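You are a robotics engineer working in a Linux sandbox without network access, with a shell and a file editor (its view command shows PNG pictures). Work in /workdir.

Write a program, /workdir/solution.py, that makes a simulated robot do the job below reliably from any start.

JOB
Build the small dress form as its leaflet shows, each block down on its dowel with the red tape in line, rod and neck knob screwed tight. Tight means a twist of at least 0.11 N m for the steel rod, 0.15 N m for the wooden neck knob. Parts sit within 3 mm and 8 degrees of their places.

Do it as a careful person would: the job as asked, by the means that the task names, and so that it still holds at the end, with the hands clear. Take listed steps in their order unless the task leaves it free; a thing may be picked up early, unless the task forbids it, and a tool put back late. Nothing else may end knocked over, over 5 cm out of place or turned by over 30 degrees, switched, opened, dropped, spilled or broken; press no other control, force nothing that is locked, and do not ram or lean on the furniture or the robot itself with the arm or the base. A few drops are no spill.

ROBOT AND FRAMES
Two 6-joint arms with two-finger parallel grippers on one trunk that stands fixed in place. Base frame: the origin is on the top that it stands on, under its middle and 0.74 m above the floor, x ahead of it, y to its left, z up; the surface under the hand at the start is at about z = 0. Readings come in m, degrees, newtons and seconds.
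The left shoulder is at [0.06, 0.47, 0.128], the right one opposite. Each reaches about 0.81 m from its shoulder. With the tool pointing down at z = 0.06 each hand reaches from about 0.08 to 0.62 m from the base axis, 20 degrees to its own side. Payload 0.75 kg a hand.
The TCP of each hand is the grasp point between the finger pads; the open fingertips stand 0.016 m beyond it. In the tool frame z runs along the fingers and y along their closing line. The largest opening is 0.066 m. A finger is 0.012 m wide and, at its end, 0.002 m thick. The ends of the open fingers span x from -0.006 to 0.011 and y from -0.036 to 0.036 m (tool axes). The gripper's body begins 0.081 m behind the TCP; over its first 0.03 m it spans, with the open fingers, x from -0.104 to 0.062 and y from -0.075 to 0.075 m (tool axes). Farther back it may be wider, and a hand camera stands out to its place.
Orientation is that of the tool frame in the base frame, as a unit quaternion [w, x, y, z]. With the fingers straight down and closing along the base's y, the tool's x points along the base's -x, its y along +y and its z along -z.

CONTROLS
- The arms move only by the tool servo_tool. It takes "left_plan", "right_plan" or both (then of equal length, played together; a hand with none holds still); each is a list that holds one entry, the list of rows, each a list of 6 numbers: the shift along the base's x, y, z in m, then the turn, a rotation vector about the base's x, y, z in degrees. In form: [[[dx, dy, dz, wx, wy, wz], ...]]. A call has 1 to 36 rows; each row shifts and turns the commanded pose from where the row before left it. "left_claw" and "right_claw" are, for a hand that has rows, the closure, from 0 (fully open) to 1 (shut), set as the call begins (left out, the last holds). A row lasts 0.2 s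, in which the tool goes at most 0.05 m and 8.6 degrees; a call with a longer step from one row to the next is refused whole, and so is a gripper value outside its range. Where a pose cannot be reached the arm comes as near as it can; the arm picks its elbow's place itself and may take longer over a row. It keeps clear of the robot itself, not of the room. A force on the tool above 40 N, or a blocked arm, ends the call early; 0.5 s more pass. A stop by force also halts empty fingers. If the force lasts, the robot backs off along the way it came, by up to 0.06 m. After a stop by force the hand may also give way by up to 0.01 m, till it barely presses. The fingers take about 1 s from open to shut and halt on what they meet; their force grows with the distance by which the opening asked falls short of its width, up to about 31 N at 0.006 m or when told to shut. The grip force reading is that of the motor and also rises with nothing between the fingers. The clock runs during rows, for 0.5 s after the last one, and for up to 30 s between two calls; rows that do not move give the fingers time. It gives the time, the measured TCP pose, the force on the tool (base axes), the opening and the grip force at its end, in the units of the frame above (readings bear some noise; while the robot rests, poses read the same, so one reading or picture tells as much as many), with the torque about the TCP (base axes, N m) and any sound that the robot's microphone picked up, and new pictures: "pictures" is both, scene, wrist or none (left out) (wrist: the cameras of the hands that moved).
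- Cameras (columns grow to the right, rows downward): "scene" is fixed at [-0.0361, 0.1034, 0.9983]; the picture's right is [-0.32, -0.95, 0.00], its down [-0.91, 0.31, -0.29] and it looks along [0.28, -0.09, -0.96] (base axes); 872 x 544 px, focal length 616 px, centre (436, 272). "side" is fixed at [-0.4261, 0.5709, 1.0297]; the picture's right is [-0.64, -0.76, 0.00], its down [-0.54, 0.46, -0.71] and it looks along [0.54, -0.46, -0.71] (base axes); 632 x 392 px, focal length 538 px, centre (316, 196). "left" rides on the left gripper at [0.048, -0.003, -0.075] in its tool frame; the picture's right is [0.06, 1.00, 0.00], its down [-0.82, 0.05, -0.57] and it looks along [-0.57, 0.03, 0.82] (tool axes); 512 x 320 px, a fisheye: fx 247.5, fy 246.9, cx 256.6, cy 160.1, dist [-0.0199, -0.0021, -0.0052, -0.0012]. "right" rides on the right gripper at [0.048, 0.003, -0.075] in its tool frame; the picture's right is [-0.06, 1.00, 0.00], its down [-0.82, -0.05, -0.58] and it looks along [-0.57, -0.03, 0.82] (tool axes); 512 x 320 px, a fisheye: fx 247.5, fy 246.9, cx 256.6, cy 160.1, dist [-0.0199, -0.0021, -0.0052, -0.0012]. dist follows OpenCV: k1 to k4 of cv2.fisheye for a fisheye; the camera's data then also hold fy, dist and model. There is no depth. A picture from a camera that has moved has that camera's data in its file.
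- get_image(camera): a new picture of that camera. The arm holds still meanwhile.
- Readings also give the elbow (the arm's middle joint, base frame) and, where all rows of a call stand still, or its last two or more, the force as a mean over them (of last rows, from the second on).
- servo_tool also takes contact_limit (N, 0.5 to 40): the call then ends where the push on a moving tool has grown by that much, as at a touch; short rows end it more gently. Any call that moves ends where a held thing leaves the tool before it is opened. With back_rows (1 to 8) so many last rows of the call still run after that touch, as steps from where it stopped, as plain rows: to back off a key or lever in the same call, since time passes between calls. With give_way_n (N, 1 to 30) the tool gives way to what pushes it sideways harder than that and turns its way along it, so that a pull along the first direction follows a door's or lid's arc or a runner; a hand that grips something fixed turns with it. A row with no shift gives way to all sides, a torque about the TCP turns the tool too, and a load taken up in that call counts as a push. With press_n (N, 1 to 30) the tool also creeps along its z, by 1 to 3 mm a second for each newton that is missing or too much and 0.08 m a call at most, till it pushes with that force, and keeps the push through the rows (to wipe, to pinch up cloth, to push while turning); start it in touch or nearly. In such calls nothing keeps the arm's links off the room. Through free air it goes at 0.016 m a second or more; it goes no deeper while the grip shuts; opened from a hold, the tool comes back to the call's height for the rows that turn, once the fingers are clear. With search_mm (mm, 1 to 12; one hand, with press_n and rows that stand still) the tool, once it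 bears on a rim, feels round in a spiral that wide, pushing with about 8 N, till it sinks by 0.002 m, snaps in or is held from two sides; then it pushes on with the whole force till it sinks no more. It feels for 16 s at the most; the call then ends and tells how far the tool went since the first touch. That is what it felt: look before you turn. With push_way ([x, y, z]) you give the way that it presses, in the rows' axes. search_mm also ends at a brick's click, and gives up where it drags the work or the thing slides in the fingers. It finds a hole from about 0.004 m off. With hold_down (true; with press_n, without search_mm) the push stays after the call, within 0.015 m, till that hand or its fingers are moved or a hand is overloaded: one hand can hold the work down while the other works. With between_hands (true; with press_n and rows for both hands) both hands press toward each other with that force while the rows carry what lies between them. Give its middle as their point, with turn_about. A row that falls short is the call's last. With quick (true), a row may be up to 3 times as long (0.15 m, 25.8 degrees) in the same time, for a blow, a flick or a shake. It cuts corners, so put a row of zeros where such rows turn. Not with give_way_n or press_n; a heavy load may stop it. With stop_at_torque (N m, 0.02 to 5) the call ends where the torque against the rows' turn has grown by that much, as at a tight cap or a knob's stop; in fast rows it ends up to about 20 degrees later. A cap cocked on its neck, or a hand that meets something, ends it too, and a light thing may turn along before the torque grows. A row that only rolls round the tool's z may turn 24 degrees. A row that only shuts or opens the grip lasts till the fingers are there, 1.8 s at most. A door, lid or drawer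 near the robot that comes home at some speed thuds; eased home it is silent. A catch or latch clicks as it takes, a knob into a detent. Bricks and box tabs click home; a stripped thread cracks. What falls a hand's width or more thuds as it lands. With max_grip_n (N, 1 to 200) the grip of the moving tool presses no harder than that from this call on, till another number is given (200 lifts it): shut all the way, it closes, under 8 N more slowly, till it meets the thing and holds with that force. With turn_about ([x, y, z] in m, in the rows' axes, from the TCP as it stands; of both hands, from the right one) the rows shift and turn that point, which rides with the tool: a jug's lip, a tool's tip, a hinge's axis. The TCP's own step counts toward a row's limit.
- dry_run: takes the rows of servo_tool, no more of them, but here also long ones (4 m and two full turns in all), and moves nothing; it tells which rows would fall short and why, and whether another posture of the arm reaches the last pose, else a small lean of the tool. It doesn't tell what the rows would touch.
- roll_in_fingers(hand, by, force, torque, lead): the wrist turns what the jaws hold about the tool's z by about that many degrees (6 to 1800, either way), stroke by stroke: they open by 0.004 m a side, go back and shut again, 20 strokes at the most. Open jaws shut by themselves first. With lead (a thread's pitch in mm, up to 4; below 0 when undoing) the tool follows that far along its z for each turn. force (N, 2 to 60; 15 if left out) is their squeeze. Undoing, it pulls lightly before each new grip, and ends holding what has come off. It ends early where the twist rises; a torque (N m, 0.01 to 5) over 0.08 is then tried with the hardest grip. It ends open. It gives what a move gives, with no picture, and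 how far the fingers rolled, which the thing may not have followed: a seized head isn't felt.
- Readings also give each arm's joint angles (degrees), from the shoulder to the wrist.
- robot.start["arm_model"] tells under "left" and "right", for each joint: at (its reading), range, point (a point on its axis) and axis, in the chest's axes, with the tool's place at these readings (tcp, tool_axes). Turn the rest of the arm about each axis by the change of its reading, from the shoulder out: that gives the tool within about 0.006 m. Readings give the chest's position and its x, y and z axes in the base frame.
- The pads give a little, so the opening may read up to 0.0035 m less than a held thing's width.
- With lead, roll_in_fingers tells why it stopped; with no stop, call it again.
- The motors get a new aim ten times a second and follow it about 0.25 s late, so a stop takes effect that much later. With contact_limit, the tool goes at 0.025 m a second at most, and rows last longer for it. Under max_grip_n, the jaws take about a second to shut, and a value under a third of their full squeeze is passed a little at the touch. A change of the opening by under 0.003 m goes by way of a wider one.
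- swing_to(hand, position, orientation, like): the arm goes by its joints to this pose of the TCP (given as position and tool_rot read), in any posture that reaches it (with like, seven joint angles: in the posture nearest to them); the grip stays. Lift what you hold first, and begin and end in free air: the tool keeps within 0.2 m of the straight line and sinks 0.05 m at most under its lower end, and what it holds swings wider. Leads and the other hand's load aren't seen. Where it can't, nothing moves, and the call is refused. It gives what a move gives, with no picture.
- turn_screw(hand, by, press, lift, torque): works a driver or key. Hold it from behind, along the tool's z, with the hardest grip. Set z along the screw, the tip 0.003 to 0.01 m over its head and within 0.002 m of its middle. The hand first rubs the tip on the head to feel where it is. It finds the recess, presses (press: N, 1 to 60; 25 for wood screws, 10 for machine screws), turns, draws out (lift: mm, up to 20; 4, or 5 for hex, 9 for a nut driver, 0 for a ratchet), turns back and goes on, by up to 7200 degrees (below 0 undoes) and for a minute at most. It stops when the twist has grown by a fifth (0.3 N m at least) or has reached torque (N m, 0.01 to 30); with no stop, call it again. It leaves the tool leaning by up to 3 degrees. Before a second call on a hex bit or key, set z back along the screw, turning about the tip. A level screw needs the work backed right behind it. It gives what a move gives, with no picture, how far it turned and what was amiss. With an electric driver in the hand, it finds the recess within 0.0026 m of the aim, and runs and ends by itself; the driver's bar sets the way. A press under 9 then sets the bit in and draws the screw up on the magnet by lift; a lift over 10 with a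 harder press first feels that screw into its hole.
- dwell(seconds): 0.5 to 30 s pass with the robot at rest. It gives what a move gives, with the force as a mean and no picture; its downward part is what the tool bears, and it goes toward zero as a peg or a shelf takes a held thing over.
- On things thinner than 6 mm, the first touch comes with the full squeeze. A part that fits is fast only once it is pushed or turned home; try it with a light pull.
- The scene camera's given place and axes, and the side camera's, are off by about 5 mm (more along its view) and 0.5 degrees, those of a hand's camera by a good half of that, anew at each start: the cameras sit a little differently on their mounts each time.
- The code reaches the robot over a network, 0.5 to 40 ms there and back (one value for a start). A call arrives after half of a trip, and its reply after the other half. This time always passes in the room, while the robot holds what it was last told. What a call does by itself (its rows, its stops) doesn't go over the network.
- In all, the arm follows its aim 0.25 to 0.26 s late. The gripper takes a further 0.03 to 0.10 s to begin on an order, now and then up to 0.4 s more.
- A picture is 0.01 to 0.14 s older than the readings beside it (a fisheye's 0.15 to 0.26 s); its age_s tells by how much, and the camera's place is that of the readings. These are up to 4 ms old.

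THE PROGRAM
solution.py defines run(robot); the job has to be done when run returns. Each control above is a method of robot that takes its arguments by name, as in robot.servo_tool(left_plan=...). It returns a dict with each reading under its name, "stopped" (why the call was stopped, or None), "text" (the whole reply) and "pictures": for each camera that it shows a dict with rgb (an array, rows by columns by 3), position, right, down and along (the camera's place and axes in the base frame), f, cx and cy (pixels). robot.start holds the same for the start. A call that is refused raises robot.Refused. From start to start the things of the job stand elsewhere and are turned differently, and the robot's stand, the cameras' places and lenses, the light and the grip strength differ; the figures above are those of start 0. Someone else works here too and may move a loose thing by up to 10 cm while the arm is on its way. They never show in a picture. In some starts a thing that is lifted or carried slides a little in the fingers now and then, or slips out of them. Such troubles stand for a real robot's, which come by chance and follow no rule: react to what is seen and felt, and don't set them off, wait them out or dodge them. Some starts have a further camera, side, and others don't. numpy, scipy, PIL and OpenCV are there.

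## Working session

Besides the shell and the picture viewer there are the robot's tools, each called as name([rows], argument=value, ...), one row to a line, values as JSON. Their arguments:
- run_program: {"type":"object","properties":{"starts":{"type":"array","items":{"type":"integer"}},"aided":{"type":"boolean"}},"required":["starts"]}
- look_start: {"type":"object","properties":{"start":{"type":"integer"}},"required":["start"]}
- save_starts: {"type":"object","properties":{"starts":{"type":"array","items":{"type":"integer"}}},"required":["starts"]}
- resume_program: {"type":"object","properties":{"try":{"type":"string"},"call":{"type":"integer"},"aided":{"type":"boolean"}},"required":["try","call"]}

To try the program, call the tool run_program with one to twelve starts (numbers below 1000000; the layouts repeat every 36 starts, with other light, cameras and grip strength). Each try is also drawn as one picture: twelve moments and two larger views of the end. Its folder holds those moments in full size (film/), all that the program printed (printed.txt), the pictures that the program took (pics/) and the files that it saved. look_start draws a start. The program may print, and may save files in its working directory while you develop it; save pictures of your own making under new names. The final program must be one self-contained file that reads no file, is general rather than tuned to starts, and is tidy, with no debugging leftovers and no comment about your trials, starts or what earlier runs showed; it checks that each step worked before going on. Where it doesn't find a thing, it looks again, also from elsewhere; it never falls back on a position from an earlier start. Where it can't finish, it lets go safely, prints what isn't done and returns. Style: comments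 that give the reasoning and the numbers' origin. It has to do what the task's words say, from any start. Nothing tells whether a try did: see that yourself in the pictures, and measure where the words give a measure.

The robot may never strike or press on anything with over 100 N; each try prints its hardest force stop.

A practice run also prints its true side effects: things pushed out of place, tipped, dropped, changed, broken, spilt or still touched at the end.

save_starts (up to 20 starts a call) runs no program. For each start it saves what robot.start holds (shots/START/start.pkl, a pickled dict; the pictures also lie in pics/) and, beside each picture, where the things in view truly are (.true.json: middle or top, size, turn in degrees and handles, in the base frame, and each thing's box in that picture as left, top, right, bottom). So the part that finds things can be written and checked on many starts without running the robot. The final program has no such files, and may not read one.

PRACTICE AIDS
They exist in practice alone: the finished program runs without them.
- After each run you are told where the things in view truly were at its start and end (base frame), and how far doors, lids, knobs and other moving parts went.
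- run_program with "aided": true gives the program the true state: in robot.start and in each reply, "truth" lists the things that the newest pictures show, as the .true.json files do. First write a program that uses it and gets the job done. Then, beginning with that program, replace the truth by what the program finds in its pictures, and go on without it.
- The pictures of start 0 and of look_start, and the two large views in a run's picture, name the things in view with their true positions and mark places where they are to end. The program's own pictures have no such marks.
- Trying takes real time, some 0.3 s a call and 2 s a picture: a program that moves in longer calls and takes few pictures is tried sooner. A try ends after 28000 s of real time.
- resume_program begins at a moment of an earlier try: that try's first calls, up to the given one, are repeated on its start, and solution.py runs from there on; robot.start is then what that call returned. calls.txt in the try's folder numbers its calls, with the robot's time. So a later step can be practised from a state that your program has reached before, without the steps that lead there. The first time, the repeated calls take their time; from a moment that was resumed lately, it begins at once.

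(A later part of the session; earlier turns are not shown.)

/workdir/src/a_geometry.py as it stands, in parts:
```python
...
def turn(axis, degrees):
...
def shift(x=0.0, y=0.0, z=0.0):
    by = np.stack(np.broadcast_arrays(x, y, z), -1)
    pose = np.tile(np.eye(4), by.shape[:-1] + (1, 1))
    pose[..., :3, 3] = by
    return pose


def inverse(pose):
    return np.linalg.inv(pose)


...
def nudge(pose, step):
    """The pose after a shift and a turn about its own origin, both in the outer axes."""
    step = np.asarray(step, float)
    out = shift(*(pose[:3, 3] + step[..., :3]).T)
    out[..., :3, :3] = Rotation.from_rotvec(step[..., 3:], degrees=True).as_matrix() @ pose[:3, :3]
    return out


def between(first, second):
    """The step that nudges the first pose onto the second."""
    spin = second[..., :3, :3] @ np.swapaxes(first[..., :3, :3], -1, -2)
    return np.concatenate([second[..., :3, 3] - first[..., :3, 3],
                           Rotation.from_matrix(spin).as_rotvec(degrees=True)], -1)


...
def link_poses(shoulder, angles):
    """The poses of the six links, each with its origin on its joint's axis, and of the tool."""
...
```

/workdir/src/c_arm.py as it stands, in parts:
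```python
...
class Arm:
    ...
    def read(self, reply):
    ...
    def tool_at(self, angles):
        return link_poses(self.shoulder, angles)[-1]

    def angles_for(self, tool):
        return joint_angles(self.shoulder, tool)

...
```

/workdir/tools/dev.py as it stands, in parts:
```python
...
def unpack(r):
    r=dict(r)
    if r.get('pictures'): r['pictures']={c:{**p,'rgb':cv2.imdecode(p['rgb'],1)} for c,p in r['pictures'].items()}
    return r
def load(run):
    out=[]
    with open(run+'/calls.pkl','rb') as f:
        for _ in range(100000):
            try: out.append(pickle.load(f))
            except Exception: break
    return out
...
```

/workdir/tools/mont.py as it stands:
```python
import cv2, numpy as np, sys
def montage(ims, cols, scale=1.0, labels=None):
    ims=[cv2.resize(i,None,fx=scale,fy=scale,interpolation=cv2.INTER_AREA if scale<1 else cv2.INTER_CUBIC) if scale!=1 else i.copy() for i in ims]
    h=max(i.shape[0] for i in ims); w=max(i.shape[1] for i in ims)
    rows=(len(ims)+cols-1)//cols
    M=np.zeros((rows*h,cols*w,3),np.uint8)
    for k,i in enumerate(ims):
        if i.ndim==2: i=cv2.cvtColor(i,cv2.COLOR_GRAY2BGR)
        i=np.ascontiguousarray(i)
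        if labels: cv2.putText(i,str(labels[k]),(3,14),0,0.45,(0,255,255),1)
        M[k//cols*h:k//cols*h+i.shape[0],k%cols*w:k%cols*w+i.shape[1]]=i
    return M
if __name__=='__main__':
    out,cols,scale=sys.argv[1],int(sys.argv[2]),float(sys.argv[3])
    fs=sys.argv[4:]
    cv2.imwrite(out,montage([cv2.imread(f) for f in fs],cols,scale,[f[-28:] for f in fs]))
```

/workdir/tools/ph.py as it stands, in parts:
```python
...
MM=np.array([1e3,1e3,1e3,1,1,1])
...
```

```bash
cd /workdir; cat src/h_build.py; cat solution.py; cat tools/ph.py tools/dev.py tools/ed.py
```

```text
# ----------------------------------------------------------------------------------- the job

STROKE = 160  # the wrist's roll to either side


class Build(Bench):
    """The leaflet's steps. Each can be begun again from wherever a failed attempt has left things."""

    def __init__(self, robot):
        super().__init__(robot)
        self.foot, self.rod, *self.stack, self.knob = self.parts
        # The rod's socket sits on the foot's hub, 22 mm up, and is 22 mm high; the rest is stacked.
        heights = np.cumsum([0.022, 0.022] + [part.shape.height for part in self.stack])
        self.seat_heights = dict(zip(self.parts[1:], heights))
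        self.rod_top = heights[0] + self.rod.shape.height

    def seat(self, part, yaw=0):
        return shift(*self.foot.pose[:3, 3]) @ shift(z=self.seat_heights[part]) @ turn(Z, yaw)

    def way_down(self, part, yaw=0):
        """From 10 mm over the stud or the rod's tip down to the part's seat."""
        top = self.foot.shape.height if part is self.rod else self.rod_top
        return shift(z=np.linspace(top + 0.01 - self.seat_heights[part], 0, 7)) @ self.seat(part, yaw)

    def on_axis(self, pose):
        return length(pose[:2, 3] - self.foot.pose[:2, 3]) < 0.008 and lean_of(pose) < 25

    def place_foot(self, foot):
        """The knob has to be turned from straight above, which the arms can only do near their own
        side. The foot is too heavy to lift, so where it stands too far out it is slid by its stud."""
        self.find(self.rod)
        for _ in range(4):
            here = foot.pose[:3, 3]
            sites = here + np.array([(0, 0, 0)] + list(itertools.product(*[np.arange(-0.2, 0.201, 0.008)] * 2, [0])))
            ways = np.linspace(here, sites, 12, axis=1)
            spare = beside(ways + (0, 0, 0.004), self.boards + self.obstacles(foot)) - foot.shape.radius
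            free = (spare.min(1) > min(spare[0, 0] - 0.002, 0.005)) & (length(sites) > min(length(here) - 1e-4, 0.16))
            reach = np.array([length((sites - arm.shoulder)[:, :2]) for arm in self.arms])
            rod_side = np.argmin([length(self.rod.pose[:3, 3] - arm.shoulder) for arm in self.arms])
            # The wrist gets 0.455 m out over the knob, and 0.49 m over the rod.
            cost = (length(sites - here) + 6 * (reach.min(0) - 0.42).clip(0) + 2 * (reach[rod_side] - 0.465).clip(0, 0.04)
                    + 2 * (0.015 - spare[:, -1]).clip(0) + 2 * (0.19 - length(sites)).clip(0))
            best = np.where(free, cost, np.inf).argmin()
            print('  foot', here * 1e3, sites[best] * 1e3, reach[:, best] * 1e3, cost[[0, best]] * 1e3, spare[best].min().round(3))  #DEV
            if reach[:, 0].min() < 0.449 and cost[0] < cost[best] + 0.06:
                return self.review(foot, self.inspect(self.arms[reach[:, 0].argmin()], foot.middle))
            if reach[:, best].min() > 0.449:
                raise Trouble('there is no room to slide the foot into reach')
            strains = fitting_strain(self.arms, foot, shift(*ways[best].T), self.solids(foot), screwed=True)
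            arm, grasp, guise = self.easiest(foot, strains)
            foot.pose = guises(foot.shape, shift(*here))[guise]
            self.pick(arm, foot, grasp)
            self.steer(arm, shift(*(sites[best] - here)) @ arm.tool @ arm.hold, pace=0.006)
            self.let_go(arm)
            self.review(foot, self.look(arm.camera, self.scene), doubt=(0.004, 0.004, 0.001))
        raise Trouble('the foot does not slide into reach')

    def easiest(self, part, strains):
        if np.isinf(strains.min()):
            raise Trouble(f'no hand can get at the {part.name}')
        arm, grasp, guise = np.unravel_index(strains.argmin(), strains.shape)
        return self.arms[arm], grasps(part)[grasp], guise

    def facing(self):
        """The first block may face any way; takes the way that saves the most changes of grasp."""
        yaws, total = np.arange(0, 360, 10), 0
        blocks = [part for part in self.known() if part.shape.is_block]
        for k, block in enumerate(blocks):
            solids = self.solids(*blocks[:k + 1])
            here = handling_strain(self.arms, block, block.pose[None], solids)[0]
            last = np.array([fitting_strain(self.arms, block, self.way_down(block, yaw), solids, False) for yaw in yaws])
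            total += np.minimum((here + 2 * last).min((1, 2, 3)), 1 + 2 * last.min((1, 2, 3)))
        return yaws[total.argmin()]

    def align(self, arm, base, hover, helped):
        """Brings the held part to hover over the base, if `helped` under the other hand's eye too."""
        for _ in range(4):
            arm.settle(hover @ inverse(arm.hold), within=0.0015)
            self.check_grip(arm)
            views = self.look(arm.camera, self.scene)
            for _ in range(2 * helped):
                self.watch(arm.other, hover[:3, 3])
                views += self.look(arm.other.camera)
            self.measure_hold(arm, self.registered(views, base))
            miss = between(arm.tool @ arm.hold, hover)
            if length(miss[:3]) < 0.004 and length(miss[3:5]) < 5:  # so short a move needs no new look
                return arm.settle(hover @ inverse(arm.hold))
        raise Trouble(f'the {arm.held.name} does not come into line with the {base.name}')

    def start_screw(self, part, base):
        arm, path = self.fetch(part, self.way_down(part), screwed=True)
        hover = path[0]
        self.move(arm, hover @ inverse(arm.hold))
        for _ in range(3):
            self.align(arm, base, hover, helped=True)
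            self.steer(arm, shift(z=-0.019) @ hover, pace=0.003, start=hover)
            self.tell(arm, 'down')  #DEV
            for to in np.linspace(arm.angles[5], STROKE, 4)[1:]:
                arm.roll(to, pace=12)
                self.tell(arm, 'rolled')  #DEV
            low = arm.tool @ arm.hold
            if self.steer(arm, shift(z=0.012) @ low, pace=0.004) > 0.007:
                arm.relax()
                part.pose, arm.held = self.seat(part), None
                self.mounted.append(part)
                arm.grip(opening_for(part))
                return arm
            arm.roll(-STROKE)
        raise Trouble(f'the {part.name} does not take the thread')

    def stroke(self, arm, part, **options):
        arm.roll(-STROKE)
        arm.settle(self.seat(part, yaw_of(arm.tool) + 180) @ grasps(part)[0], within=0.001)
        arm.grip(0)
        try:
            arm.roll(STROKE, **options)
            self.tell(arm, 'stroke', part)  #DEV
        finally:
            arm.relax()
            arm.grip(part.width + 0.014)

    def fit_rod(self, rod):
        arm = self.start_screw(self.rod, self.foot)
        for _ in range(7):
            self.stroke(arm, self.rod)

    def tighten_rod(self, rod):
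        socket = Part('rod', 13, [(0, 12.8), (22, 12.8)], 'brass')
        swing = self.seat(self.rod) @ turn(Z, -np.linspace(0, 36, 7))
        tip = self.rod.solids()[1:]
        strains = fitting_strain(self.arms, socket, swing, self.solids(self.rod) + tip, screwed=False)
        arm, grasp, guise = self.easiest(socket, strains)
        tools = guises(socket.shape, swing)[:, guise] @ grasp
        arm.grip(opening_for(socket))
        self.move(arm, tools[0] @ shift(z=-BACK_OFF))
        for closed in (0, 1):
            arm.line(tools[0])
            arm.settle(tools[0])
            if closed:
                arm.grip(0)
            for a, b in zip(tools, tools[1:]):
                arm.line(b, learn=False, start=a)
                self.tell(arm, f'swing {closed} {between(b, arm.tool) * MM}', self.rod)  #DEV
        arm.relax()
        arm.grip(opening_for(socket))
        arm.line(arm.tool @ shift(z=-BACK_OFF))

    def thread(self, part):
        below = self.parts[self.parts.index(part) - 1]
        keyed = below.shape.top > below.shape.height
        yaw = yaw_of(below.pose) if keyed else self.facing() if part.shape.is_block else 0
        arm, path = self.fetch(part, self.way_down(part, yaw))
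        hover, seat = path[0], path[-1]
        self.move(arm, hover @ inverse(arm.hold))
        for attempt in range(3):
            self.align(arm, self.rod, hover, helped=attempt > 0)
            stops = shift(z=[0, -0.02, -0.04]) @ hover
            stops[:, Z, 3] = stops[:, Z, 3].clip(seat[Z, 3])
            if all(self.steer(arm, b, pace=0.004, start=a) < 0.006 for a, b in zip(stops, stops[1:])):
                break
        else:
            raise Trouble(f'the {part.name} does not go onto the rod')
        near = shift(z=0.014) @ seat
        if near[Z, 3] < stops[-1, Z, 3]:
            self.steer(arm, near, start=stops[-1])
        for twist in (0, 5, -5, 11, -11):
            if self.steer(arm, shift(z=-0.003) @ seat @ turn(Z, twist), pace=0.004) < 0.007:
                break
        self.let_go(arm)
        views = self.registered(self.look(arm.camera, self.scene), below)
        self.review(part, views, doubt=(0.001, 0.001, 0.004))
        print('  seated', part.name, between(seat, part.pose) * MM, self.versus(part, part.pose))  #DEV
        self.snap(part, part.pose, views)  #DEV
        part.pose = self.seat(part, yaw_of(part.pose))
        self.mounted.append(part)

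    def empty_hands(self):
        """Lets go of a part only where it is borne: down on the rod, or standing on the table."""
        for arm in self.arms:
            part = arm.held
            with contextlib.suppress(Trouble):
                if part and part is not self.foot and arm.opening > 0.003:
                    pose = arm.tool @ arm.hold
                    if part in self.stack and self.on_axis(pose) and pose[Z, 3] < self.rod_top - 0.02:
                        self.steer(arm, self.seat(part, yaw_of(pose)))
                    else:
                        self.put_aside(arm)
            if arm.held:
                self.let_go(arm)
                part.lose()

    def persist(self, step, part):
        """Does a step; after trouble, clears the hands, looks again and begins anew."""
        for attempt in range(3):
            try:
                self.empty_hands()
                self.find(self.foot)
                for mounted in self.mounted:
                    mounted.pose = self.seat(mounted, yaw_of(mounted.pose))
                self.find(part)
                return step(part)
            except (Trouble, self.robot.Refused) as trouble:
                print(f'{part.name}, attempt {attempt + 1}: {trouble}')
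        raise Hopeless('six attempts failed')
import os; os.environ['OMP_NUM_THREADS']=os.environ['OPENBLAS_NUM_THREADS']='1'
import sys; sys.path.insert(0,'/workdir/tools')
from ph import *
def run(robot):
    rb=Logged(robot,1500);B=Build(rb)
    try:
        B.get_bearings();save(B,'bearings')
        for f,p in[(B.place_foot,B.foot),(B.fit_rod,B.rod),(B.tighten_rod,B.rod)]+[(B.thread,p) for p in B.stack[:3]]:
            B.persist(f,p);save(B,f.__name__+' '+p.name)
    except Exception:
        import traceback;traceback.print_exc(file=sys.stdout)
import sys,pickle,glob; sys.path.insert(0,'/workdir/tools')
from dev import *
for f in sorted(glob.glob('/workdir/src/*.py')): exec(compile(open(f).read(),f,'exec'))
from mont import montage
np.set_printoptions(suppress=True,linewidth=200,precision=1)
MM=np.array([1e3,1e3,1e3,1,1,1])
FOOT,ROD,RISER,KNOB,NECK='dress form foot','steel rod','turned wooden riser','wooden neck knob','neck piece'
LONG={'foot':FOOT,'rod':ROD,'riser':RISER,'neck knob':KNOB}
def true_pose(part,T):
    t=T.get(LONG.get(part.name,part.name))
    return None if t is None else shift(*t['centre'])@turn(Z,t['yaw'])@shift(z=-t['size'][2]/2)
def screens(arms,cam):
    b=np.vstack([a.balls(laden=False) for a in arms])
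    if cam.arm: b=b[length(b[:,:3]-(cam.arm.tool@cam.mount)[:3,3])>b[:,3]+.012]
    return b
def overlay(view,shape,pose,others=(),size=240,margin=1.25,flip=True,extra=()):
    toward = carry(inverse(pose), view.eye[None]) - shape.edges[:, 0]
    facing = (shape.edges[:, 2:] @ toward[..., None])[..., 0] > 0
    e = shape.edges[np.where(shape.drawn, facing.any(1), facing[:, 0] != facing[:, 1])]
    ok=in_sight(view, shape, pose, e[:, 0], others)
    p=view.pixels(carry(pose,e[:,0]));q=np.clip(p[e[:,0,2]<.06],0,view.camera.size);c=(q.max(0)+q.min(0))/2;r=max((q.max(0)-q.min(0)).max()/2*margin,10);s=size/2/r*(-1 if flip and view.camera.arm else 1)
    M=np.array([[s,0,size/2-s*c[0]],[0,s,size/2-s*c[1]]])
    im=cv2.warpAffine(np.uint8(255*(view.rgb[...,::-1]/255)**.75),M,(size,size),flags=cv2.INTER_CUBIC)
    for x in (p[ok]-c)*s+size/2: cv2.circle(im,tuple(np.int32(x*16).tolist()),10,(255,0,255),-1,cv2.LINE_AA,4)
    for o in extra:
        f=(o.shape.edges[:,2:]@(carry(inverse(o.pose),view.eye[None])-o.shape.edges[:,0])[...,None])[...,0]>0
        e=o.shape.edges[np.where(o.shape.drawn,f.any(1),f[:,0]!=f[:,1])]
        for x in np.clip((view.pixels(carry(o.pose,e[:,0]))-c)*s+size/2,-9,9e3): cv2.circle(im,tuple(np.int32(x*16).tolist()),8,(0,255,0),-1,cv2.LINE_AA,4)
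    return im
def old_views(n):
    s0=pickle.load(open(f'/workdir/shots/{n}/start.pkl','rb'))
    class RB: start=s0
    A={h:Arm(RB,h) for h in('left','right')};cams={h:a.camera for h,a in A.items()};cams['scene']=Camera('scene',s0['pictures']['scene'])
    off,mounts,P,jit=pickle.load(open(f'/workdir/runs/006_start{n}/cal.pkl','rb'))
    for h in A: A[h].offsets=off[h]
    for c in cams: cams[c].mount_error=between(cams[c].given_mount,mounts[c])
    L=pickle.load(open(f'/workdir/runs/006_start{n}/log.pkl','rb'))[:73]
    if n==0: L+=[d for d in pickle.load(open('/workdir/runs/005_start0/log.pkl','rb')) if d['cam'] in A]
    V=[]
    for d,j in zip(L,jit):
        for a in A.values(): a.read(d)
        c=cams[d['cam']];v=View(c,d['pictures'][d['cam']]['rgb'],screens(A.values(),c));v.jitter=j;v.place();v.truth={t['name']:t for t in d.get('truth',[])};V.append(v)
    return A,V
def replay(run,upto=10**6):
    """Views of a logged run, calibrated on its first 25."""
    run=glob.glob('/workdir/runs/'+run)[0];C=load(run)
    class RB: start=unpack(C[0][2])
    B=Bench(RB);cams={a.hand:a.camera for a in B.arms};cams['scene']=B.scene;V=[];T={}
    for n,(name,k,r) in enumerate(C[:upto]):
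        T={**T,**{t['name']:t for t in r.get('truth',[])}}
        if 'left_position' in r:
            for a in B.arms: a.read(r)
        if name=='get_image' and k['camera'] in cams:
            c=cams[k['camera']];v=View(c,unpack(r)['pictures'][c.name]['rgb'],screens(B.arms,c));v.n=n;v.truth=T;v.state={a.hand:(a.motors,a.opening) for a in B.arms};V.append(v)
    un=[a.offsets for a in B.arms]+[c.mount_error for c in cams.values()]+[v.jitter for v in V[:25]]
    if os.path.exists(run+'/cal2.pkl'):
        val,B.points=pickle.load(open(run+'/cal2.pkl','rb'))
        for u,x in zip(un,val): u[:]=x
    else: B.points=calibrate(V[:25]);pickle.dump((un,B.points),open(run+'/cal2.pkl','wb'))
    for v in V:
        v.place();v.corners=None
        for a in B.arms: a.motors,a.opening=v.state[a.hand]
        v.screens=screens(B.arms,v.camera)
    return B,V

def _snap(s,part,pose,views):
    if not hasattr(s.robot,'n'): return
    ims=[overlay(v,part.shape,pose,s.known(part),size=300,margin=1.5,extra=s.known(part)[:2]) for v in views[:5]]
    cv2.imwrite(f'snap{s.robot.n:04d}_{part.name[:6].replace(" ","_")}.jpg',np.hstack(ims))
def _versus(s,part,pose):
    t=getattr(s.robot,'T',{});a,f=t.get(LONG.get(part.name,part.name)),t.get(FOOT)
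    if not a or not f or s.parts[0].pose is None: return ''
    d=((pose@shift(z=part.shape.top/2))[:3,3]-s.parts[0].pose[:3,3]-np.subtract(a['centre'],f['centre'])-[0,0,.017])*1e3
    return f"vs truth {d} yaw {wrapped(yaw_of(pose)-a['yaw'])*part.shape.is_block:.0f} tilt {lean_of(pose):.0f}/{a['tilt']}"
def _tell(s,arm,text,part=None):
    r=s.robot.last;part=part or arm.held;o=''
    if 'truth' in s.robot.start and TELL:
        s.robot.get_image(camera=arm.other.hand if abs(arm.other.angles-PARKED).max()>10 else arm.hand);T=s.robot.T;a,f=T[LONG.get(part.name,part.name)],T[FOOT]
        o=f"true {np.subtract(a['centre'],f['centre'])[:2]*1e3} z {a['foot_top_z'][0]} yaw {a['yaw']} tilt {a['tilt']} rod {T[ROD]['yaw']} foot {f['yaw']} {f['tilt']}"
    print('     ',text,(arm.tool[:3,3]-s.parts[0].pose[:3,3])*1e3,'q6',arm.angles[5].round(),r[arm.hand+'_contact_force'],r[arm.hand+'_moment'],arm.opening,o)
TELL=True
Bench.snap,Bench.versus,Bench.tell=_snap,_versus,_tell
def save(B,tag):
    rb=B.robot
    for x in(B,*B.arms): x.robot=None
    pickle.dump((vars(B),rb.T),open(f'state{rb.n}.pkl','wb'))
    for x in(B,*B.arms): x.robot=rb
    print(f'== {tag} call {rb.n} sim {rb.t:.0f} real {time.time()-rb.t0:.0f} cpu {time.process_time():.0f}')
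def restore(rb,run,n):
    B=Build(rb);d,rb.T=pickle.load(open(glob.glob(f'/workdir/runs/{run}/state{n}.pkl')[0],'rb'));rb.n=n
    for p,q in zip(B.parts,d['parts']): p.pose=q.pose
    B.mounted=[p for p,q in zip(B.parts,d['parts']) if q in d.get('mounted',[])]
    for k in('arms','scene','boards','fixtures','area'): setattr(B,k,d[k])
    for a in B.arms: a.robot=rb
    return B
"""Dev wrapper: watchdog + a log of every call."""
import os,sys,pickle,threading,time,cv2
def watchdog(sec):
    def die():
        print('WATCHDOG');sys.stdout.flush();os._exit(1)
    t=threading.Timer(sec,die);t.daemon=True;t.start()
def notes(r): return [l for l in r['text'].split('\n') if not l.startswith(('t:','left_','right_','chest','left joints','right joints','truth','taken'))]
def pack(r):
    r={k:v for k,v in r.items() if k not in('scene','side','left','right')}
    if r.get('pictures'): r['pictures']={c:{**p,'rgb':cv2.imencode('.png',p['rgb'],[cv2.IMWRITE_PNG_COMPRESSION,1])[1]} for c,p in r['pictures'].items()}
    return r
def unpack(r):
    r=dict(r)
    if r.get('pictures'): r['pictures']={c:{**p,'rgb':cv2.imdecode(p['rgb'],1)} for c,p in r['pictures'].items()}
    return r
def load(run):
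    out=[]
    with open(run+'/calls.pkl','rb') as f:
        for _ in range(100000):
            try: out.append(pickle.load(f))
            except Exception: break
    return out
class Logged:
    def __init__(s,robot,limit):
        watchdog(limit); s.real=sys.stdout; sys.stdout=open('out.txt','w',buffering=1)
        s.robot=robot;s.start=robot.start;s.Refused=robot.Refused;s.f=open('calls.pkl','wb');s.n=0;s.last=robot.start;s.T={};s.t0=time.time();s.t=0
        pickle.dump(('start',{},pack(robot.start)),s.f)
    def __getattr__(s,name):
        def call(**k):
            r=getattr(s.robot,name)(**k);s.n+=1;s.last=r if 'left_position' in r else s.last;s.T.update({t['name']:t for t in r.get('truth',[])});s.t=r.get('t',s.t)
            pickle.dump((name,k,pack(r)),s.f);s.f.flush()
            if r['stopped'] or notes(r): print(f'   [{s.n}] {name}:',r['stopped'],notes(r))
            return r
        return call
    def true(s,name):
        for t in s.last.get('truth',[]):
            if t['name']==name: return t
def sub(p,*prs):
    p='/workdir/'+p;s=open(p).read()
    for a,b in zip(prs[::2],prs[1::2]):
        assert a in s,a
        s=s.replace(a,b)
    open(p,'w').write(s)
def span(p,a,b,new):
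    p='/workdir/'+p;s=open(p).read();i=s.index(a);j=s.index(b,i) if b else len(s)
    open(p,'w').write(s[:i]+new+s[j:])
```

```bash
cd /workdir; cat src/d_parts.py src/e_sight.py src/f_plan.py
```

```text
# --------------------------------------------------------------------------------- the parts

BORE = 0.0053  # radius
DOWEL = np.array([(0, 2.5), (3, 2.5), (5.5, 2.5), (8, 1.2)]) / 1000  # height and radius
DOWEL_X, TAPE_HALF, BAND_HALF = 0.02, 0.0022, 0.0018


class Shape:
    """A part's form, with z along its bore from its underside and, for a block, x toward its dowel.

    The profile lists rings (mm): height and radius, or height, half length, half depth and the y of
    the middle. From it come short edges that may show in a picture, spots on its sides and
    balls for the clearance checks."""

    def __init__(self, profile, material, band=None, dowel=False):
        rings = np.array(profile) / 1000
        self.is_block = rings.shape[1] == 4
        self.rings = rings if self.is_block else np.c_[rings, rings[:, 1], 0 * rings[:, 1]]
        self.height, self.radius, self.depth = self.rings[:, :3].max(0)
        self.material, self.top = material, self.height + dowel * DOWEL[-1, 0]
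        self.edges = []
        stripes = [band / 1000 + side * BAND_HALF for side in (-1, 1)] if band else []
        levels = np.unique(np.r_[rings[:, 0], stripes])
        levels = np.unique(np.concatenate([np.linspace(a, b, int((b - a) / 0.006) + 2)
                                           for a, b in zip(levels, levels[1:])]))
        skin = self.ring(levels)
        if skin[-1, 1] > 2 * BORE:
            skin = np.vstack([(0, BORE, BORE, 0), skin, (self.height, BORE, BORE, 0)])
            stripes += [0, self.height]
        faces = self.add_skin(skin, stripes)
        if self.is_block:
            faces = faces[1:-1]  # the flat ends are bare wood
            self.edges += [(self.meridian(levels, side * TAPE_HALF), True) for side in (-1, 1)]
        if dowel:
            self.add_skin(np.c_[DOWEL, DOWEL[:, 1], 0 * DOWEL[:, 1]], [], (DOWEL_X, 0, self.height))
        # What is thinner than the bore is bare steel, which mirrors whatever is around it.
        self.spots = faces[length(faces[..., 0, :2]) > 1.5 * BORE]
        self.drawn = np.concatenate([np.broadcast_to(drawn, e.shape[:-2]).ravel() for e, drawn in self.edges])
        self.edges = np.concatenate([e.reshape(-1, 4, 3) for e, _ in self.edges])
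        self.balls = self.cover()

    def ring(self, z):
        return np.stack([np.interp(z, self.rings[:, 0], column) for column in self.rings.T], -1)

    def add_skin(self, rings, stripes, origin=(0, 0, 0)):
        """Adds a mesh's edges as middle, span and the normals on both sides; returns its faces."""
        around = np.linspace(0, 2 * np.pi, 4 * int(3 + 200 * rings[:, 1].max()) + 1)
        z, a, b, y = rings.T[..., None]
        mesh = np.stack([a * np.cos(around), y + b * np.sin(around), z + 0 * around], -1) + origin
        hoop, rib = np.diff(mesh, axis=1), np.diff(mesh, axis=0)
        normal = unit(np.cross(hoop[1:] + hoop[:-1], rib[:, 1:] + rib[:, :-1]))
        cap = np.broadcast_to((0.0, 0.0, 1.0), normal[:1].shape)
        below, above = np.vstack([-cap, normal]), np.vstack([normal, cap])
        middle = mesh[:, :-1] + hoop / 2
        drawn = ((below * above).sum(-1) < 0.55) | np.isin(z, stripes)
        self.edges.append((np.stack([middle, hoop, below, above], 2), drawn))
        self.edges.append((np.stack([(mesh[:-1] + rib / 2)[:, 1:], rib[:, 1:], normal,
                                     np.roll(normal, -1, 1)], 2), False))
        return np.stack([(middle[1:] + middle[:-1]) / 2, normal], 2)

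    def meridian(self, levels, x):
        """Edges down the front, where the tape runs."""
        z, _, b, y = self.ring(levels).T
        line = np.c_[x + 0 * z, y - b, z]
        span = np.diff(line, axis=0)
        normal = unit(np.cross((1, 0, 0), span))
        return np.stack([line[:-1] + span / 2, span, normal, normal], 1)

    def cover(self):
        """Balls just inside the skin."""
        size, balls = min(0.007, 0.4 * self.depth), []
        for z, a, b, y in self.ring(np.linspace(size, self.height - size, int(self.height / 0.014) + 1)):
            around = np.linspace(0, 2 * np.pi, 4 * int(a / 0.012) or 1, endpoint=False)
            a, b = max(a - size, 0), max(b - size, 0)
            balls += [(a * np.cos(k), y + b * np.sin(k), z, size) for k in around]
        return np.array(balls)

    def contains(self, points):
        """Whether the points lie more than a hair inside."""
        _, a, b, y = np.moveaxis(self.ring(points[..., Z]), -1, 0)
        return ((np.hypot(points[..., X] / a, (points[..., Y] - y) / b) < 0.96)
                & (np.abs(2 * points[..., Z] - self.height) < self.height - 0.001))


class Part:
    """A part, where it is, and the height (mm) at which the pads take it."""

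    def __init__(self, name, grip, *form, **marks):
        self.name, self.grip, self.shape = name, grip / 1000, Shape(*form, **marks)
        self.width = 2 * self.shape.ring(self.grip)[2]
        self.pose = self.last_place = None

    @property
    def middle(self):
        return (self.pose @ shift(z=self.shape.height / 2))[:3, 3]

    def lose(self):
        self.last_place, self.pose = self.middle, None

    def at(self, pose):
        twin = copy.copy(self)
        twin.pose = pose
        return twin

    def solids(self):
        """The body, and the slim thing that stands up from it: stud, rod, knob's head or dowel."""
        shape = self.shape
        slim = shape.rings[np.flatnonzero(shape.rings[:, 2] > shape.depth / 2)[-1] + 1:]
        if shape.top > shape.height:
            slim = np.array([(shape.height, DOWEL_X + DOWEL[0, 1], DOWEL[0, 1])])
        sizes = [(shape.radius, shape.depth, slim[0, 0] if len(slim) else shape.height)]
        if len(slim):
            sizes.append((*slim[:, 1:3].max(0), shape.top))
        return [Solid(self.pose @ shift(z=top / 2), (2 * a, 2 * b, top), b) for a, b, top in sizes]


def leaflet_parts():
    """The parts in the leaflet's order, with their profiles as measured in calibrated pictures."""
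    return [
        Part('foot', 32, [(0, 64), (6, 64), (9, 61), (14, 38), (22, 12), (22.1, 4), (34, 4)], 'black'),
        Part('rod', 212, [(0, 12.8), (22, 12.8), (22.1, 5), (254, 5), (258, 3), (274, 3)], 'brass'),
        Part('riser', 27, [(0, 16), (9.4, 16), (11.5, 9.7), (20, 9.7), (22.6, 19), (32, 19)], 'walnut'),
        Part('hip block', 23, [(0, 43.4, 26.3, 0.5), (10, 45, 28, 1.2), (20, 46.3, 28.4, 1.3),
                               (30, 45.7, 27.6, 1), (38, 44.4, 27.1, 1)], 'linen', band=20, dowel=True),
        Part('high hip block', 23, [(0, 44.4, 27.1, 1), (11, 42.3, 25.8, 0.6), (22, 38.2, 24.2, 0.3),
                                    (32, 34.6, 22.5, 0.2)], 'linen', dowel=True),
        Part('waist block', 23, [(0, 34.6, 22.5, 0.2), (9, 31.8, 21, 0), (17, 30.9, 20.5, 0),
                                 (26, 31.8, 21.4, -0.2), (35, 33.4, 22.7, -0.6)], 'linen', band=15, dowel=True),
        Part('bust block', 26, [(0, 33.4, 22.7, -0.6), (11, 35.5, 24.8, -1), (22, 39, 28.5, -2.3),
                                (34, 40.3, 28.5, -2.2), (45, 41.5, 25.4, -1.1)], 'linen', band=26, dowel=True),
        Part('shoulder block', 23, [(0, 41.5, 25.4, -1.1), (8, 44.3, 22.9, 0), (16, 46.1, 20.7, 0.6),
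                                    (24, 42.2, 18.6, 0.6), (32, 30.7, 16.4, 0.5), (38, 15.2, 14.7, 0)], 'linen'),
        Part('neck piece', 12, [(0, 13.5), (18, 13.5)], 'linen'),
        Part('neck knob', 10.5, [(0, 14), (12.5, 14), (15.5, 12), (19.3, 4.3), (20.8, 4.6), (25, 6.6),
                                 (29, 3.3)], 'walnut')]
# ---------------------------------------------------------------- fitting a part to pictures

def in_sight(view, shape, pose, points, others):
    """Which of a part's points are in the picture and not behind itself, the others or an arm."""
    places = carry(pose, points)
    toward, seen = unit(view.eye - places), view.shows(places)
    steps = np.array([0.002, 0.005, 0.009, 0.014, 0.02, 0.028, 0.04])[:, None]
    seen &= ~shape.contains(points[:, None] + steps * (toward @ pose[:3, :3])[:, None]).any(1)
    for other in others:
        nearest = ((other.middle - places) * toward).sum(1)
        if length(places + nearest.clip(0)[:, None] * toward - other.middle).min(initial=1) < 0.07:
            along = np.maximum(nearest[:, None] + np.linspace(-0.045, 0.045, 10), 0.003)
            probes = carry(inverse(other.pose), places[:, None] + along[..., None] * toward[:, None])
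            seen &= ~other.shape.contains(probes).any(1)
    return seen


def picked(view, pixels):
    flat = pixels.reshape(len(pixels), -1, 2).astype(np.float32)
    colours = cv2.remap(view.rgb, flat, None, cv2.INTER_LINEAR, borderMode=cv2.BORDER_REPLICATE)
    return colours.reshape(pixels.shape[:-1] + (3,)).astype(np.float32)


def edge_evidence(view, shape, pose, others, reach):
    """Looks across each edge that should show, `reach` pixels to either side.

    Gives for each edge: its weight, its shift (pixels) per shift and turn of the part about its
    middle and, step by step, the strength (0 to 1) and exact offset of a colour change there."""
    toward = carry(inverse(pose), view.eye[None]) - shape.edges[:, 0]
    facing = (shape.edges[:, 2:] @ toward[..., None])[..., 0] > 0
    edges = shape.edges[np.where(shape.drawn, facing.any(1), facing[:, 0] != facing[:, 1])]
    edges = edges[in_sight(view, shape, pose, edges[:, 0], others)]
    if not len(edges):
        return None
    places, span = carry(pose, edges[:, 0]), edges[:, 1] @ pose[:3, :3].T
    pixels = view.pixels(places + 1e-4 * np.eye(4, 3)[:, None])
    pixels, slopes = pixels[3], (pixels[:3] - pixels[3]) / 1e-4
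    along = np.einsum('ink,ni->nk', slopes, span)
    size = length(along)
    across = unit(along)[:, ::-1] * [1, -1]
    push = np.einsum('ink,nk->ni', slopes, across)
    lever = np.c_[push, np.radians(np.cross(places - (pose @ shift(z=shape.height / 2))[:3, 3], push))]
    offsets = np.arange(-reach - 2, reach + 3)
    lanes = unit(along)[:, None] * (np.clip(size, 2, 8)[:, None] * np.linspace(-0.4, 0.4, 4))[..., None]
    colours = picked(view, (pixels[:, None] + offsets[:, None] * across[:, None])[:, :, None] + lanes[:, None])
    # Hue counts more than brightness, which shadows and the weave change as well.
    colours = colours @ np.float32([[0.33, 1.6, 0.8], [0.33, -1.6, 0.8], [0.33, 0, -1.6]])
    mean = colours.mean(2)
    change = length(mean[:, 2:] - mean[:, :-2])
    before, here, after = change[:, :-2], change[:, 1:-1], change[:, 2:]
    askew = length(colours[:, 2:-2, 3] - colours[:, 2:-2, 0]) * 2.5 / np.clip(size, 2, 8)[:, None]
    strength = here ** 2 / (here ** 2 + 4 * askew ** 2 + (5 + 0.06 * mean[:, 2:-2, 0]) ** 2)
    strength *= (here > before) & (here >= after)
    exact = offsets[2:-2] + np.clip(0.5 * (after - before) / (2 * here - before - after + 1e-6), -1, 1)
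    return np.minimum(size, 6) / 6, lever, strength, exact


def fit(shape, pose, views, doubt, others=(), rounds=4):
    """Lays the part's edges over those in the pictures. Returns the pose and the share that match.

    doubt is how far off the given pose may be: shifts and turns about the part's middle, in the
    base's axes. The first round searches that range at random; the later ones only refine."""
    lift = shift(z=shape.height / 2)
    given = middle = pose @ lift
    doubt, dice = np.maximum(doubt, 1e-6), np.random.default_rng(0)
    for k in range(rounds):
        sharpest = max((v.camera.focal[0] / length(v.eye - middle[:3, 3]) for v in views), default=0)
        reach = 5 if k else int(np.clip(4 + 2.5 * doubt[:3].max() * sharpest, 6, 40))
        found = [edge_evidence(view, shape, middle @ inverse(lift), others, reach) for view in views]
        if not any(found):
            return pose, 0.0
        weight, lever, strength, exact = (np.concatenate(c) for c in zip(*filter(None, found)))
        rows, step = np.arange(len(weight)), np.zeros(6)
        for spread in () if k else (1, 0.4, 0.15):
            blur = max(1.0, 0.12 * spread * reach)
            pull = np.pad(cv2.GaussianBlur(strength, (0, 1), blur) * 2.5 * blur, ((0, 0), (1, 1))).clip(0, 1)
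            tries = step + np.r_[np.zeros((1, 6)), dice.normal(size=(300, 6)) * doubt * spread]
            columns = np.clip(tries @ lever.T + reach + 1.5, 0, 2 * reach + 2).astype(int)
            step = tries[np.argmax(pull[rows, columns] @ weight / weight.sum() - 0.002 * length(tries / doubt) ** 2)]
        for blur in (1.5, 1.2, 1.0, 1.0):
            match = strength * np.exp(-0.5 * ((exact - (lever @ step)[:, None]) / blur) ** 2)
            best = match.argmax(1)
            trusted = lever.T * weight * match[rows, best] / 0.5 ** 2
            step = np.linalg.solve(trusted @ lever + np.diag(doubt ** -2),
                                   trusted @ exact[rows, best] - between(given, middle) / doubt ** 2)
        middle = nudge(middle, step)
    return middle @ inverse(lift), match[rows, best] @ weight / (weight.sum() + 2)




# --------------------------------------------------------------------------- planning grasps

FINGERTIP = 0.016  # beyond the TCP
BACK_OFF, LIFT = 0.06, 0.025
# With less tilt than this the rod, rising through a held part, would meet the hand's bracket.
THREADING_TILT = 55


def grasps(part):
    """Tool poses in the part's axes. The fingers close across the bore (on a block, across its depth,
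    as it is too long for them), and the hand comes from above or from any tilt down to below."""
    tilts = np.array([0, 20, 38, THREADING_TILT, 70, 90, 110, 135, 158])
    tilts = np.r_[tilts, -tilts[1:], 180]
    sides = (0, 180) if part.shape.is_block else (0,)
    beyond = min(0.009, 0.6 * part.grip, part.width)  # fingertips past the gripped spot
    # The pads' middle is beside the tool's axis, but what is to be screwed has to be on it.
    aside = np.where(tilts == 0, 0, -0.002)
    return np.concatenate([shift(z=part.grip) @ pointing(side, tilts) @ shift(aside, 0, beyond - FINGERTIP)
                           for side in sides])


def tilt_of(tool):
    return np.degrees(np.arctan2(tool[..., Z, X], tool[..., Z, Z])) % 360 - 180


def opening_for(part):
    return min(FULL_OPENING, max(part.width + 0.02, 0.044))


def back_off_for(part):
    """The open fingers pass the rod with room to spare, and the arm has no height to spare over it."""
    return 0 if part.shape.height > 0.1 else BACK_OFF


def guises(shape, pose):
    """The poses that look the same as this one (or as each of these), as far as they can be gripped."""
    if shape.is_block:
        spins = [0]
    elif np.all(np.abs(lean_of(pose) - 90) < 45):
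        spins = np.degrees(np.arctan2(pose[..., Z, Y], pose[..., Z, X]))[..., None] + [0, 180]
    else:
        spins = np.arange(0, 360, 15)
    return pose[..., None, :, :] @ turn(Z, spins)


def strain(arm, tools, opening, solids):
    """For each short path of tool poses: 0 with 12 degrees and 14 mm to spare, up to 2 with none."""
    angles = arm.angles_for(tools)
    ease = joint_room(angles).min(-1) / 12
    ease[~(np.abs(np.diff(angles, axis=-2)).max((-1, -2), initial=0) < 60)] = -1
    able = ease > 0
    spare = gap(arm.balls(angles[able], opening, laden=False), solids).min(-1)
    ease[able] = np.minimum(ease[able], (spare - 0.002) / 0.012)
    return np.where(ease > 0, 2 * (1 - ease.clip(0, 1)) ** 2 + 0.05 / (1 + ease.clip(0)), np.inf)


def handling_strain(arms, part, poses, solids, holds=None):
    """The strain of picking the part up or putting it down, by place, arm, grasp and guise."""
    tools = guises(part.shape, poses)[:, None] @ (grasps(part) if holds is None else holds)[:, None]
    back = back_off_for(part)
    paths = np.stack([tools @ shift(z=-back), tools @ shift(z=-back / 3), tools, shift(z=LIFT) @ tools], -3)
    return np.stack([strain(arm, paths, opening_for(part), solids) for arm in arms], 1)


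def fitting_strain(arms, part, path, solids, screwed):
    """The strain of taking the part along its last path, by arm, grasp and guise."""
    tilt = tilt_of(grasps(part))
    suited = np.abs(tilt) < 1 if screwed else np.abs(tilt - 75) < 75 - THREADING_TILT + 1
    tools = np.swapaxes(guises(part.shape, path), 0, 1) @ grasps(part)[suited, None, None]
    result = np.full((len(arms), len(tilt), tools.shape[1]), np.inf)
    for k, arm in enumerate(arms):
        result[k, suited] = strain(arm, tools, part.width + 0.012, solids)
        if screwed:  # the wrist should have most of its turn before it
            result[k, suited] += np.nan_to_num(arm.angles_for(tools)[..., 0, 5] + 150).clip(0) / 60
    return result


def plan_transfer(arms, part, last, places, solids):
    """The first of the easiest chain of carries that ends with the strains `last`.

    Returns the arm, the grasp, the part's pose to apply it to, and either the pose in which to put
    the part down for another grasp or else None and the guise for the last path."""
    here = handling_strain(arms, part, part.pose[None], solids)[0]
    onward, stops = last.min(-1), []
    if (here.min(-1) + onward).min() > 1.2:
        yaws = turn(Z, np.arange(0, 360, 30 if part.shape.is_block else 360))
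        batches = [(places[:, None] @ yaws).reshape(-1, 4, 4)]
        if lean_of(part.pose) > 45 and not part.shape.is_block:
            lying = shift(z=part.shape.depth) @ turn(Z, np.arange(0, 360, 30)) @ turn(X, 90) @ shift(z=-part.grip)
            batches.append((places[:, None] @ lying).reshape(-1, 4, 4))
        stops = [stop for poses in batches for stop in zip(poses, handling_strain(arms, part, poses, solids))]
    by_stop = np.array([strains.min(-1) for _, strains in stops]).reshape((-1,) + onward.shape)
    via = by_stop + np.inf
    for _ in range(3):
        rest = np.minimum(onward, via.min(0, initial=np.inf))
        via = by_stop + 1 + (by_stop + rest).min((1, 2), keepdims=True)
    total = here.min(-1) + np.concatenate([via, [onward]])
    stop, arm, grasp = np.unravel_index(total.argmin(), total.shape)
    if np.isinf(total.min()):
        raise Trouble(f'no hand can get hold of the {part.name} where it is')
    take = arms[arm], grasps(part)[grasp], guises(part.shape, part.pose)[here[arm, grasp].argmin()]
    if stop == len(stops):
        return *take, None, last[arm, grasp].argmin()
    pose, strains = stops[stop]
    return *take, guises(part.shape, pose)[strains[arm, grasp].argmin()], None
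```

```bash
cd /workdir; cat > tools/t_x.py <<'EOF'
from ph import *
from scipy.optimize import least_squares
for run in ['017_start1','017_start8','017_start9']:
  C=load(glob.glob('/workdir/runs/'+run)[0])
  class RB: start=unpack(C[0][2])
  for h in('left','right'):
    a=Arm(RB,h);aim=a.aim.copy();D=[];prev=a.motors
    E0=between(np.eye(4),inverse(aim)@shift(*aim[:3,3])@turn(Y,180))[3:]
    for name,k,r in C[1:]:
        if r.get('stopped'): break
        if name=='servo_tool' and h+'_plan' in k:
            for row in k[h+'_plan'][0]: aim=nudge(aim,row)
            a.read(r)
            if np.abs(a.motors-prev).max()>3: D.append((aim,a.motors,np.sign(a.motors-prev)))
            prev=a.motors
    A=np.array([d[0] for d in D]);M=np.array([d[1] for d in D]);S=np.array([d[2] for d in D])
    def res(p):
        c=shift(*p[:3]/1e3)@A@nudge(np.eye(4),np.r_[0,0,0,p[3:6]])
        return np.nan_to_num(a.angles_for(c)-M-S*FRICTION_LAG)
    s=least_squares(lambda p:res(p).ravel(),np.zeros(6),loss='soft_l1',f_scale=.5)
    print(run,h,len(D),'E0',E0,'fit',s.x,'rms before',res(np.zeros(6)).std(0),'after',res(s.x).std(0).round(2).tolist(),'mean',res(s.x).mean(0), 'start',RB.start[h+'_position'])
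EOF
cd tools && timeout 300 python t_x.py
```

```text
017_start1 left 35 E0 [ 0.8 -0.8 -0.1] fit [ 0.1  1.   3.8  0.9 -0.5  0. ] rms before [0.5 1.1 1.7 1.1 1.2 1.6] after [0.23, 0.44, 0.57, 0.39, 0.29, 0.51] mean [-0.1 -0.6 -0.4 -0.1 -0.2  0. ] start [0.2761, 0.2225, 0.3042]
017_start1 right 41 E0 [-1.  -0.8  0.5] fit [-0.8 -1.4  9.  -1.2 -0.8  0.1] rms before [0.8 1.2 1.3 1.4 1.5 1.4] after [0.3, 0.61, 0.27, 0.26, 0.28, 0.28] mean [-0.  -0.7 -0.4 -0.  -0.3  0. ] start [0.3425, -0.0805, 0.2374]
017_start8 left 20 E0 [ 1.  -0.9 -0.4] fit [ 0.2  0.8  8.   1.1 -0.7 -0.2] rms before [0.7 1.  3.2 1.5 2.  2.4] after [0.25, 0.73, 0.8, 0.37, 0.48, 0.49] mean [ 0.1 -0.1 -0.1 -0.1 -0.2 -0. ] start [0.3328, 0.1162, 0.238]
017_start8 right 22 E0 [-0.9 -0.8 -0.2] fit [-0.7 -0.2  8.7 -1.1 -0.8 -0. ] rms before [0.8 1.3 1.5 1.4 1.3 1.5] after [0.28, 0.57, 0.35, 0.37, 0.23, 0.35] mean [ 0.  -0.6 -0.3  0.  -0.3 -0. ] start [0.3321, -0.1174, 0.2377]
017_start9 left 23 E0 [ 1.2 -0.7 -0.5] fit [-0.4  1.2 10.5  1.4 -0.7 -0.1] rms before [0.9 0.7 1.4 1.9 1.1 2.3] after [0.22, 0.46, 0.36, 0.39, 0.32, 0.41] mean [ 0.1 -0.5 -0.3  0.  -0.4 -0. ] start [0.288, 0.0076, 0.2368]
017_start9 right 31 E0 [-0.6 -0.8  0.3] fit [-0.5  0.2  4.8 -0.7 -0.8 -0.1] rms before [0.5 1.1 1.1 0.9 1.  0.8] after [0.22, 0.63, 0.39, 0.29, 0.24, 0.34] mean [ 0.  -0.6 -0.4 -0.  -0.4 -0. ] start [0.3165, -0.2732, 0.2862]
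```

```bash
cd /workdir; cat > tools/t_x.py <<'EOF'
from ph import *
from scipy.optimize import least_squares
np.set_printoptions(precision=2)
G=[]
for run in sorted(glob.glob('/workdir/runs/01[567]_start*')):
  C=load(run)
  if not C: continue
  class RB: start=unpack(C[0][2])
  for h in('left','right'):
    a=Arm(RB,h);aim=shift(*a.aim[:3,3])@turn(Y,180);D=[];prev=a.motors;m0=a.motors
    for name,k,r in C[1:]:
        if r.get('stopped') or 'out of reach' in r['text']: break
        if name=='servo_tool' and h+'_plan' in k:
            before=aim
            for row in k[h+'_plan'][0]: before=aim;aim=nudge(aim,row)
            a.read(r)
            if np.abs(a.motors-prev).max()>3: D.append((aim,a.motors,np.clip((a.motors-prev)/.5,-1,1)))
            prev=a.motors
    A=np.array([d[0] for d in D]);M=np.array([d[1] for d in D]);S=np.array([d[2] for d in D])
    G.append((run[-10:],a,A,M,S,m0))
  del C
def drop(a,M):
    # height change of elbow, wrist, tcp, hand-x point per degree of each joint
    def pts(q):
        L=link_poses(a.shoulder,q);return np.stack([L[2][...,2,3],L[3][...,2,3],L[6][...,2,3],L[6][...,2,0]*.1],-1)
    return -(pts(M[:,None]+.01*np.eye(6))-pts(M)[:,None])/np.radians(.01)   # n,6,4
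F=[drop(g[1],g[3]) for g in G]
def model(p,f,S):
    return p[:6]*(f@np.r_[p[6],p[7],1,p[8]])+S*p[9:15]
def res(p):
    out=[]
    for i,(g,f) in enumerate(zip(G,F)):
        _,a,A,M,S,m0=g
        out.append(np.nan_to_num(M-a.angles_for(shift(*p[15+3*i:18+3*i]/1e3)@A)-model(p,f,S)))
    return np.vstack(out)
p0=np.r_[0,1,1,1,1,1,1,1,0,np.zeros(6),np.zeros(3*len(G))]
s=least_squares(lambda p:res(p).ravel(),p0,loss='soft_l1',f_scale=.3)
print(s.x[:6],s.x[6:9],s.x[9:15]);print(res(s.x).std(0),np.median(np.abs(res(s.x)),0))
for i,g in enumerate(G):
    a=g[1];m0=g[5];sag=model(s.x,drop(a,m0[None]),0)[0]
    print(g[0],a.hand,len(g[3]),s.x[15+3*i:18+3*i],'pred',between(a.tool_at(m0),a.tool_at(m0-sag))*MM, 'E0',between(a.tool_at(m0),turn(Y,180))[3:])
EOF
cd tools && timeout 500 python t_x.py
```

```text
[-909.68    0.85    0.8     2.42    3.13   -1.39] [2.57 0.91 0.22] [-0.3  -0.56 -0.52 -0.18 -0.14 -0.27]
[0.26 0.41 0.42 0.31 0.28 0.46] [0.14 0.17 0.18 0.16 0.15 0.33]
15_start26 left 15 [0.25 0.32 6.3 ] pred [-0.34  0.18  7.4  -0.91 -0.72 -0.  ] E0 [-0.85 -0.83  0.27]
15_start26 right 15 [-0.44 -2.83  9.24] pred [-1.19 -1.93 11.93  1.4  -0.69  0.01] E0 [ 1.09 -0.68 -0.7 ]
15_start28 left 15 [ 0.04 -0.53  6.1 ] pred [-0.27  0.07  6.89 -0.72 -0.83 -0.  ] E0 [-0.86 -0.87  0.17]
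15_start28 right 15 [-0.28 -2.84 11.53] pred [-1.19 -2.07 13.97  1.55 -0.73  0.02] E0 [ 1.16 -0.68 -0.42]
15_start29 left 15 [0.79 1.54 9.66] pred [-0.85  0.87 10.64 -1.17 -0.85 -0.01] E0 [-0.98 -0.86  0.38]
15_start29 right 15 [ 0.16 -1.39  9.06] pred [-1.14 -1.21  9.68  1.1  -0.82  0.01] E0 [ 0.92 -0.74 -0.3 ]
15_start35 left 15 [-0.31  0.57  8.09] pred [-0.94  0.93  8.84 -1.03 -0.79 -0.01] E0 [-0.95 -0.75  0.36]
15_start35 right 15 [ 0.89 -1.36  8.62] pred [-0.68 -0.61  9.52  1.09 -0.81  0.01] E0 [ 0.81 -0.78 -0.42]
015_start4 left 15 [-0.37 -0.6   5.53] pred [-0.61  0.06  5.54 -0.12 -0.93 -0.  ] E0 [-0.24 -1.08  0.07]
015_start4 right 15 [-0.05 -1.89 11.39] pred [-1.12 -1.9  13.65  1.53 -0.72  0.02] E0 [ 1.17 -0.68 -0.59]
015_start5 left 15 [-0.56  0.25  6.18] pred [-0.66  0.37  5.99 -0.64 -0.77 -0.01] E0 [-0.63 -0.91  0.15]
015_start5 right 15 [-0.3  -1.82 10.58] pred [-1.29 -1.61 13.27  1.37 -0.91  0.01] E0 [ 1.11 -0.77 -0.55]
015_start6 left 15 [ 0.46 -0.01  6.49] pred [-0.34  0.18  7.4  -0.91 -0.72 -0.  ] E0 [-0.91 -0.79  0.33]
015_start6 right 15 [ 0.28 -2.01  9.51] pred [-1.35 -2.23 11.99  1.41 -0.7   0.02] E0 [ 1.11 -0.7  -0.72]
015_start8 left 15 [0.27 0.5  8.21] pred [-0.83  0.83 10.43 -1.16 -0.84 -0.01] E0 [-0.96 -0.88  0.43]
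015_start8 right 15 [-0.27 -0.49  8.79] pred [-0.8  -0.79 10.36  1.16 -0.84  0.01] E0 [ 0.86 -0.79  0.19]
016_start1 left 15 [-0.28  0.27  5.35] pred [-0.88  0.8   5.67 -0.77 -0.62 -0.01] E0 [-0.82 -0.81  0.07]
016_start1 right 19 [ 0.46 -1.63  9.89] pred [-1.1  -1.27 12.16  1.29 -0.89  0.01] E0 [ 1.02 -0.77 -0.54]
017_start1 left 35 [-0.61  1.4   6.27] pred [-0.88  0.8   5.67 -0.77 -0.62 -0.01] E0 [-0.82 -0.81  0.07]
017_start1 right 41 [-0.24 -2.19 10.29] pred [-1.1  -1.27 12.16  1.29 -0.89  0.01] E0 [ 1.02 -0.77 -0.54]
017_start8 left 20 [0.72 0.75 8.77] pred [-0.83  0.83 10.43 -1.16 -0.84 -0.01] E0 [-0.96 -0.88  0.43]
017_start8 right 22 [-0.95 -0.56  9.54] pred [-0.8  -0.79 10.36  1.16 -0.84  0.01] E0 [ 0.86 -0.79  0.19]
017_start9 left 23 [-0.19  2.2  11.36] pred [-1.26  2.24 14.21 -1.57 -0.73 -0.02] E0 [-1.21 -0.68  0.47]
017_start9 right 31 [-0.39 -0.41  5.77] pred [-0.68 -0.38  5.48  0.6  -0.73  0.01] E0 [ 0.64 -0.84 -0.3 ]
```

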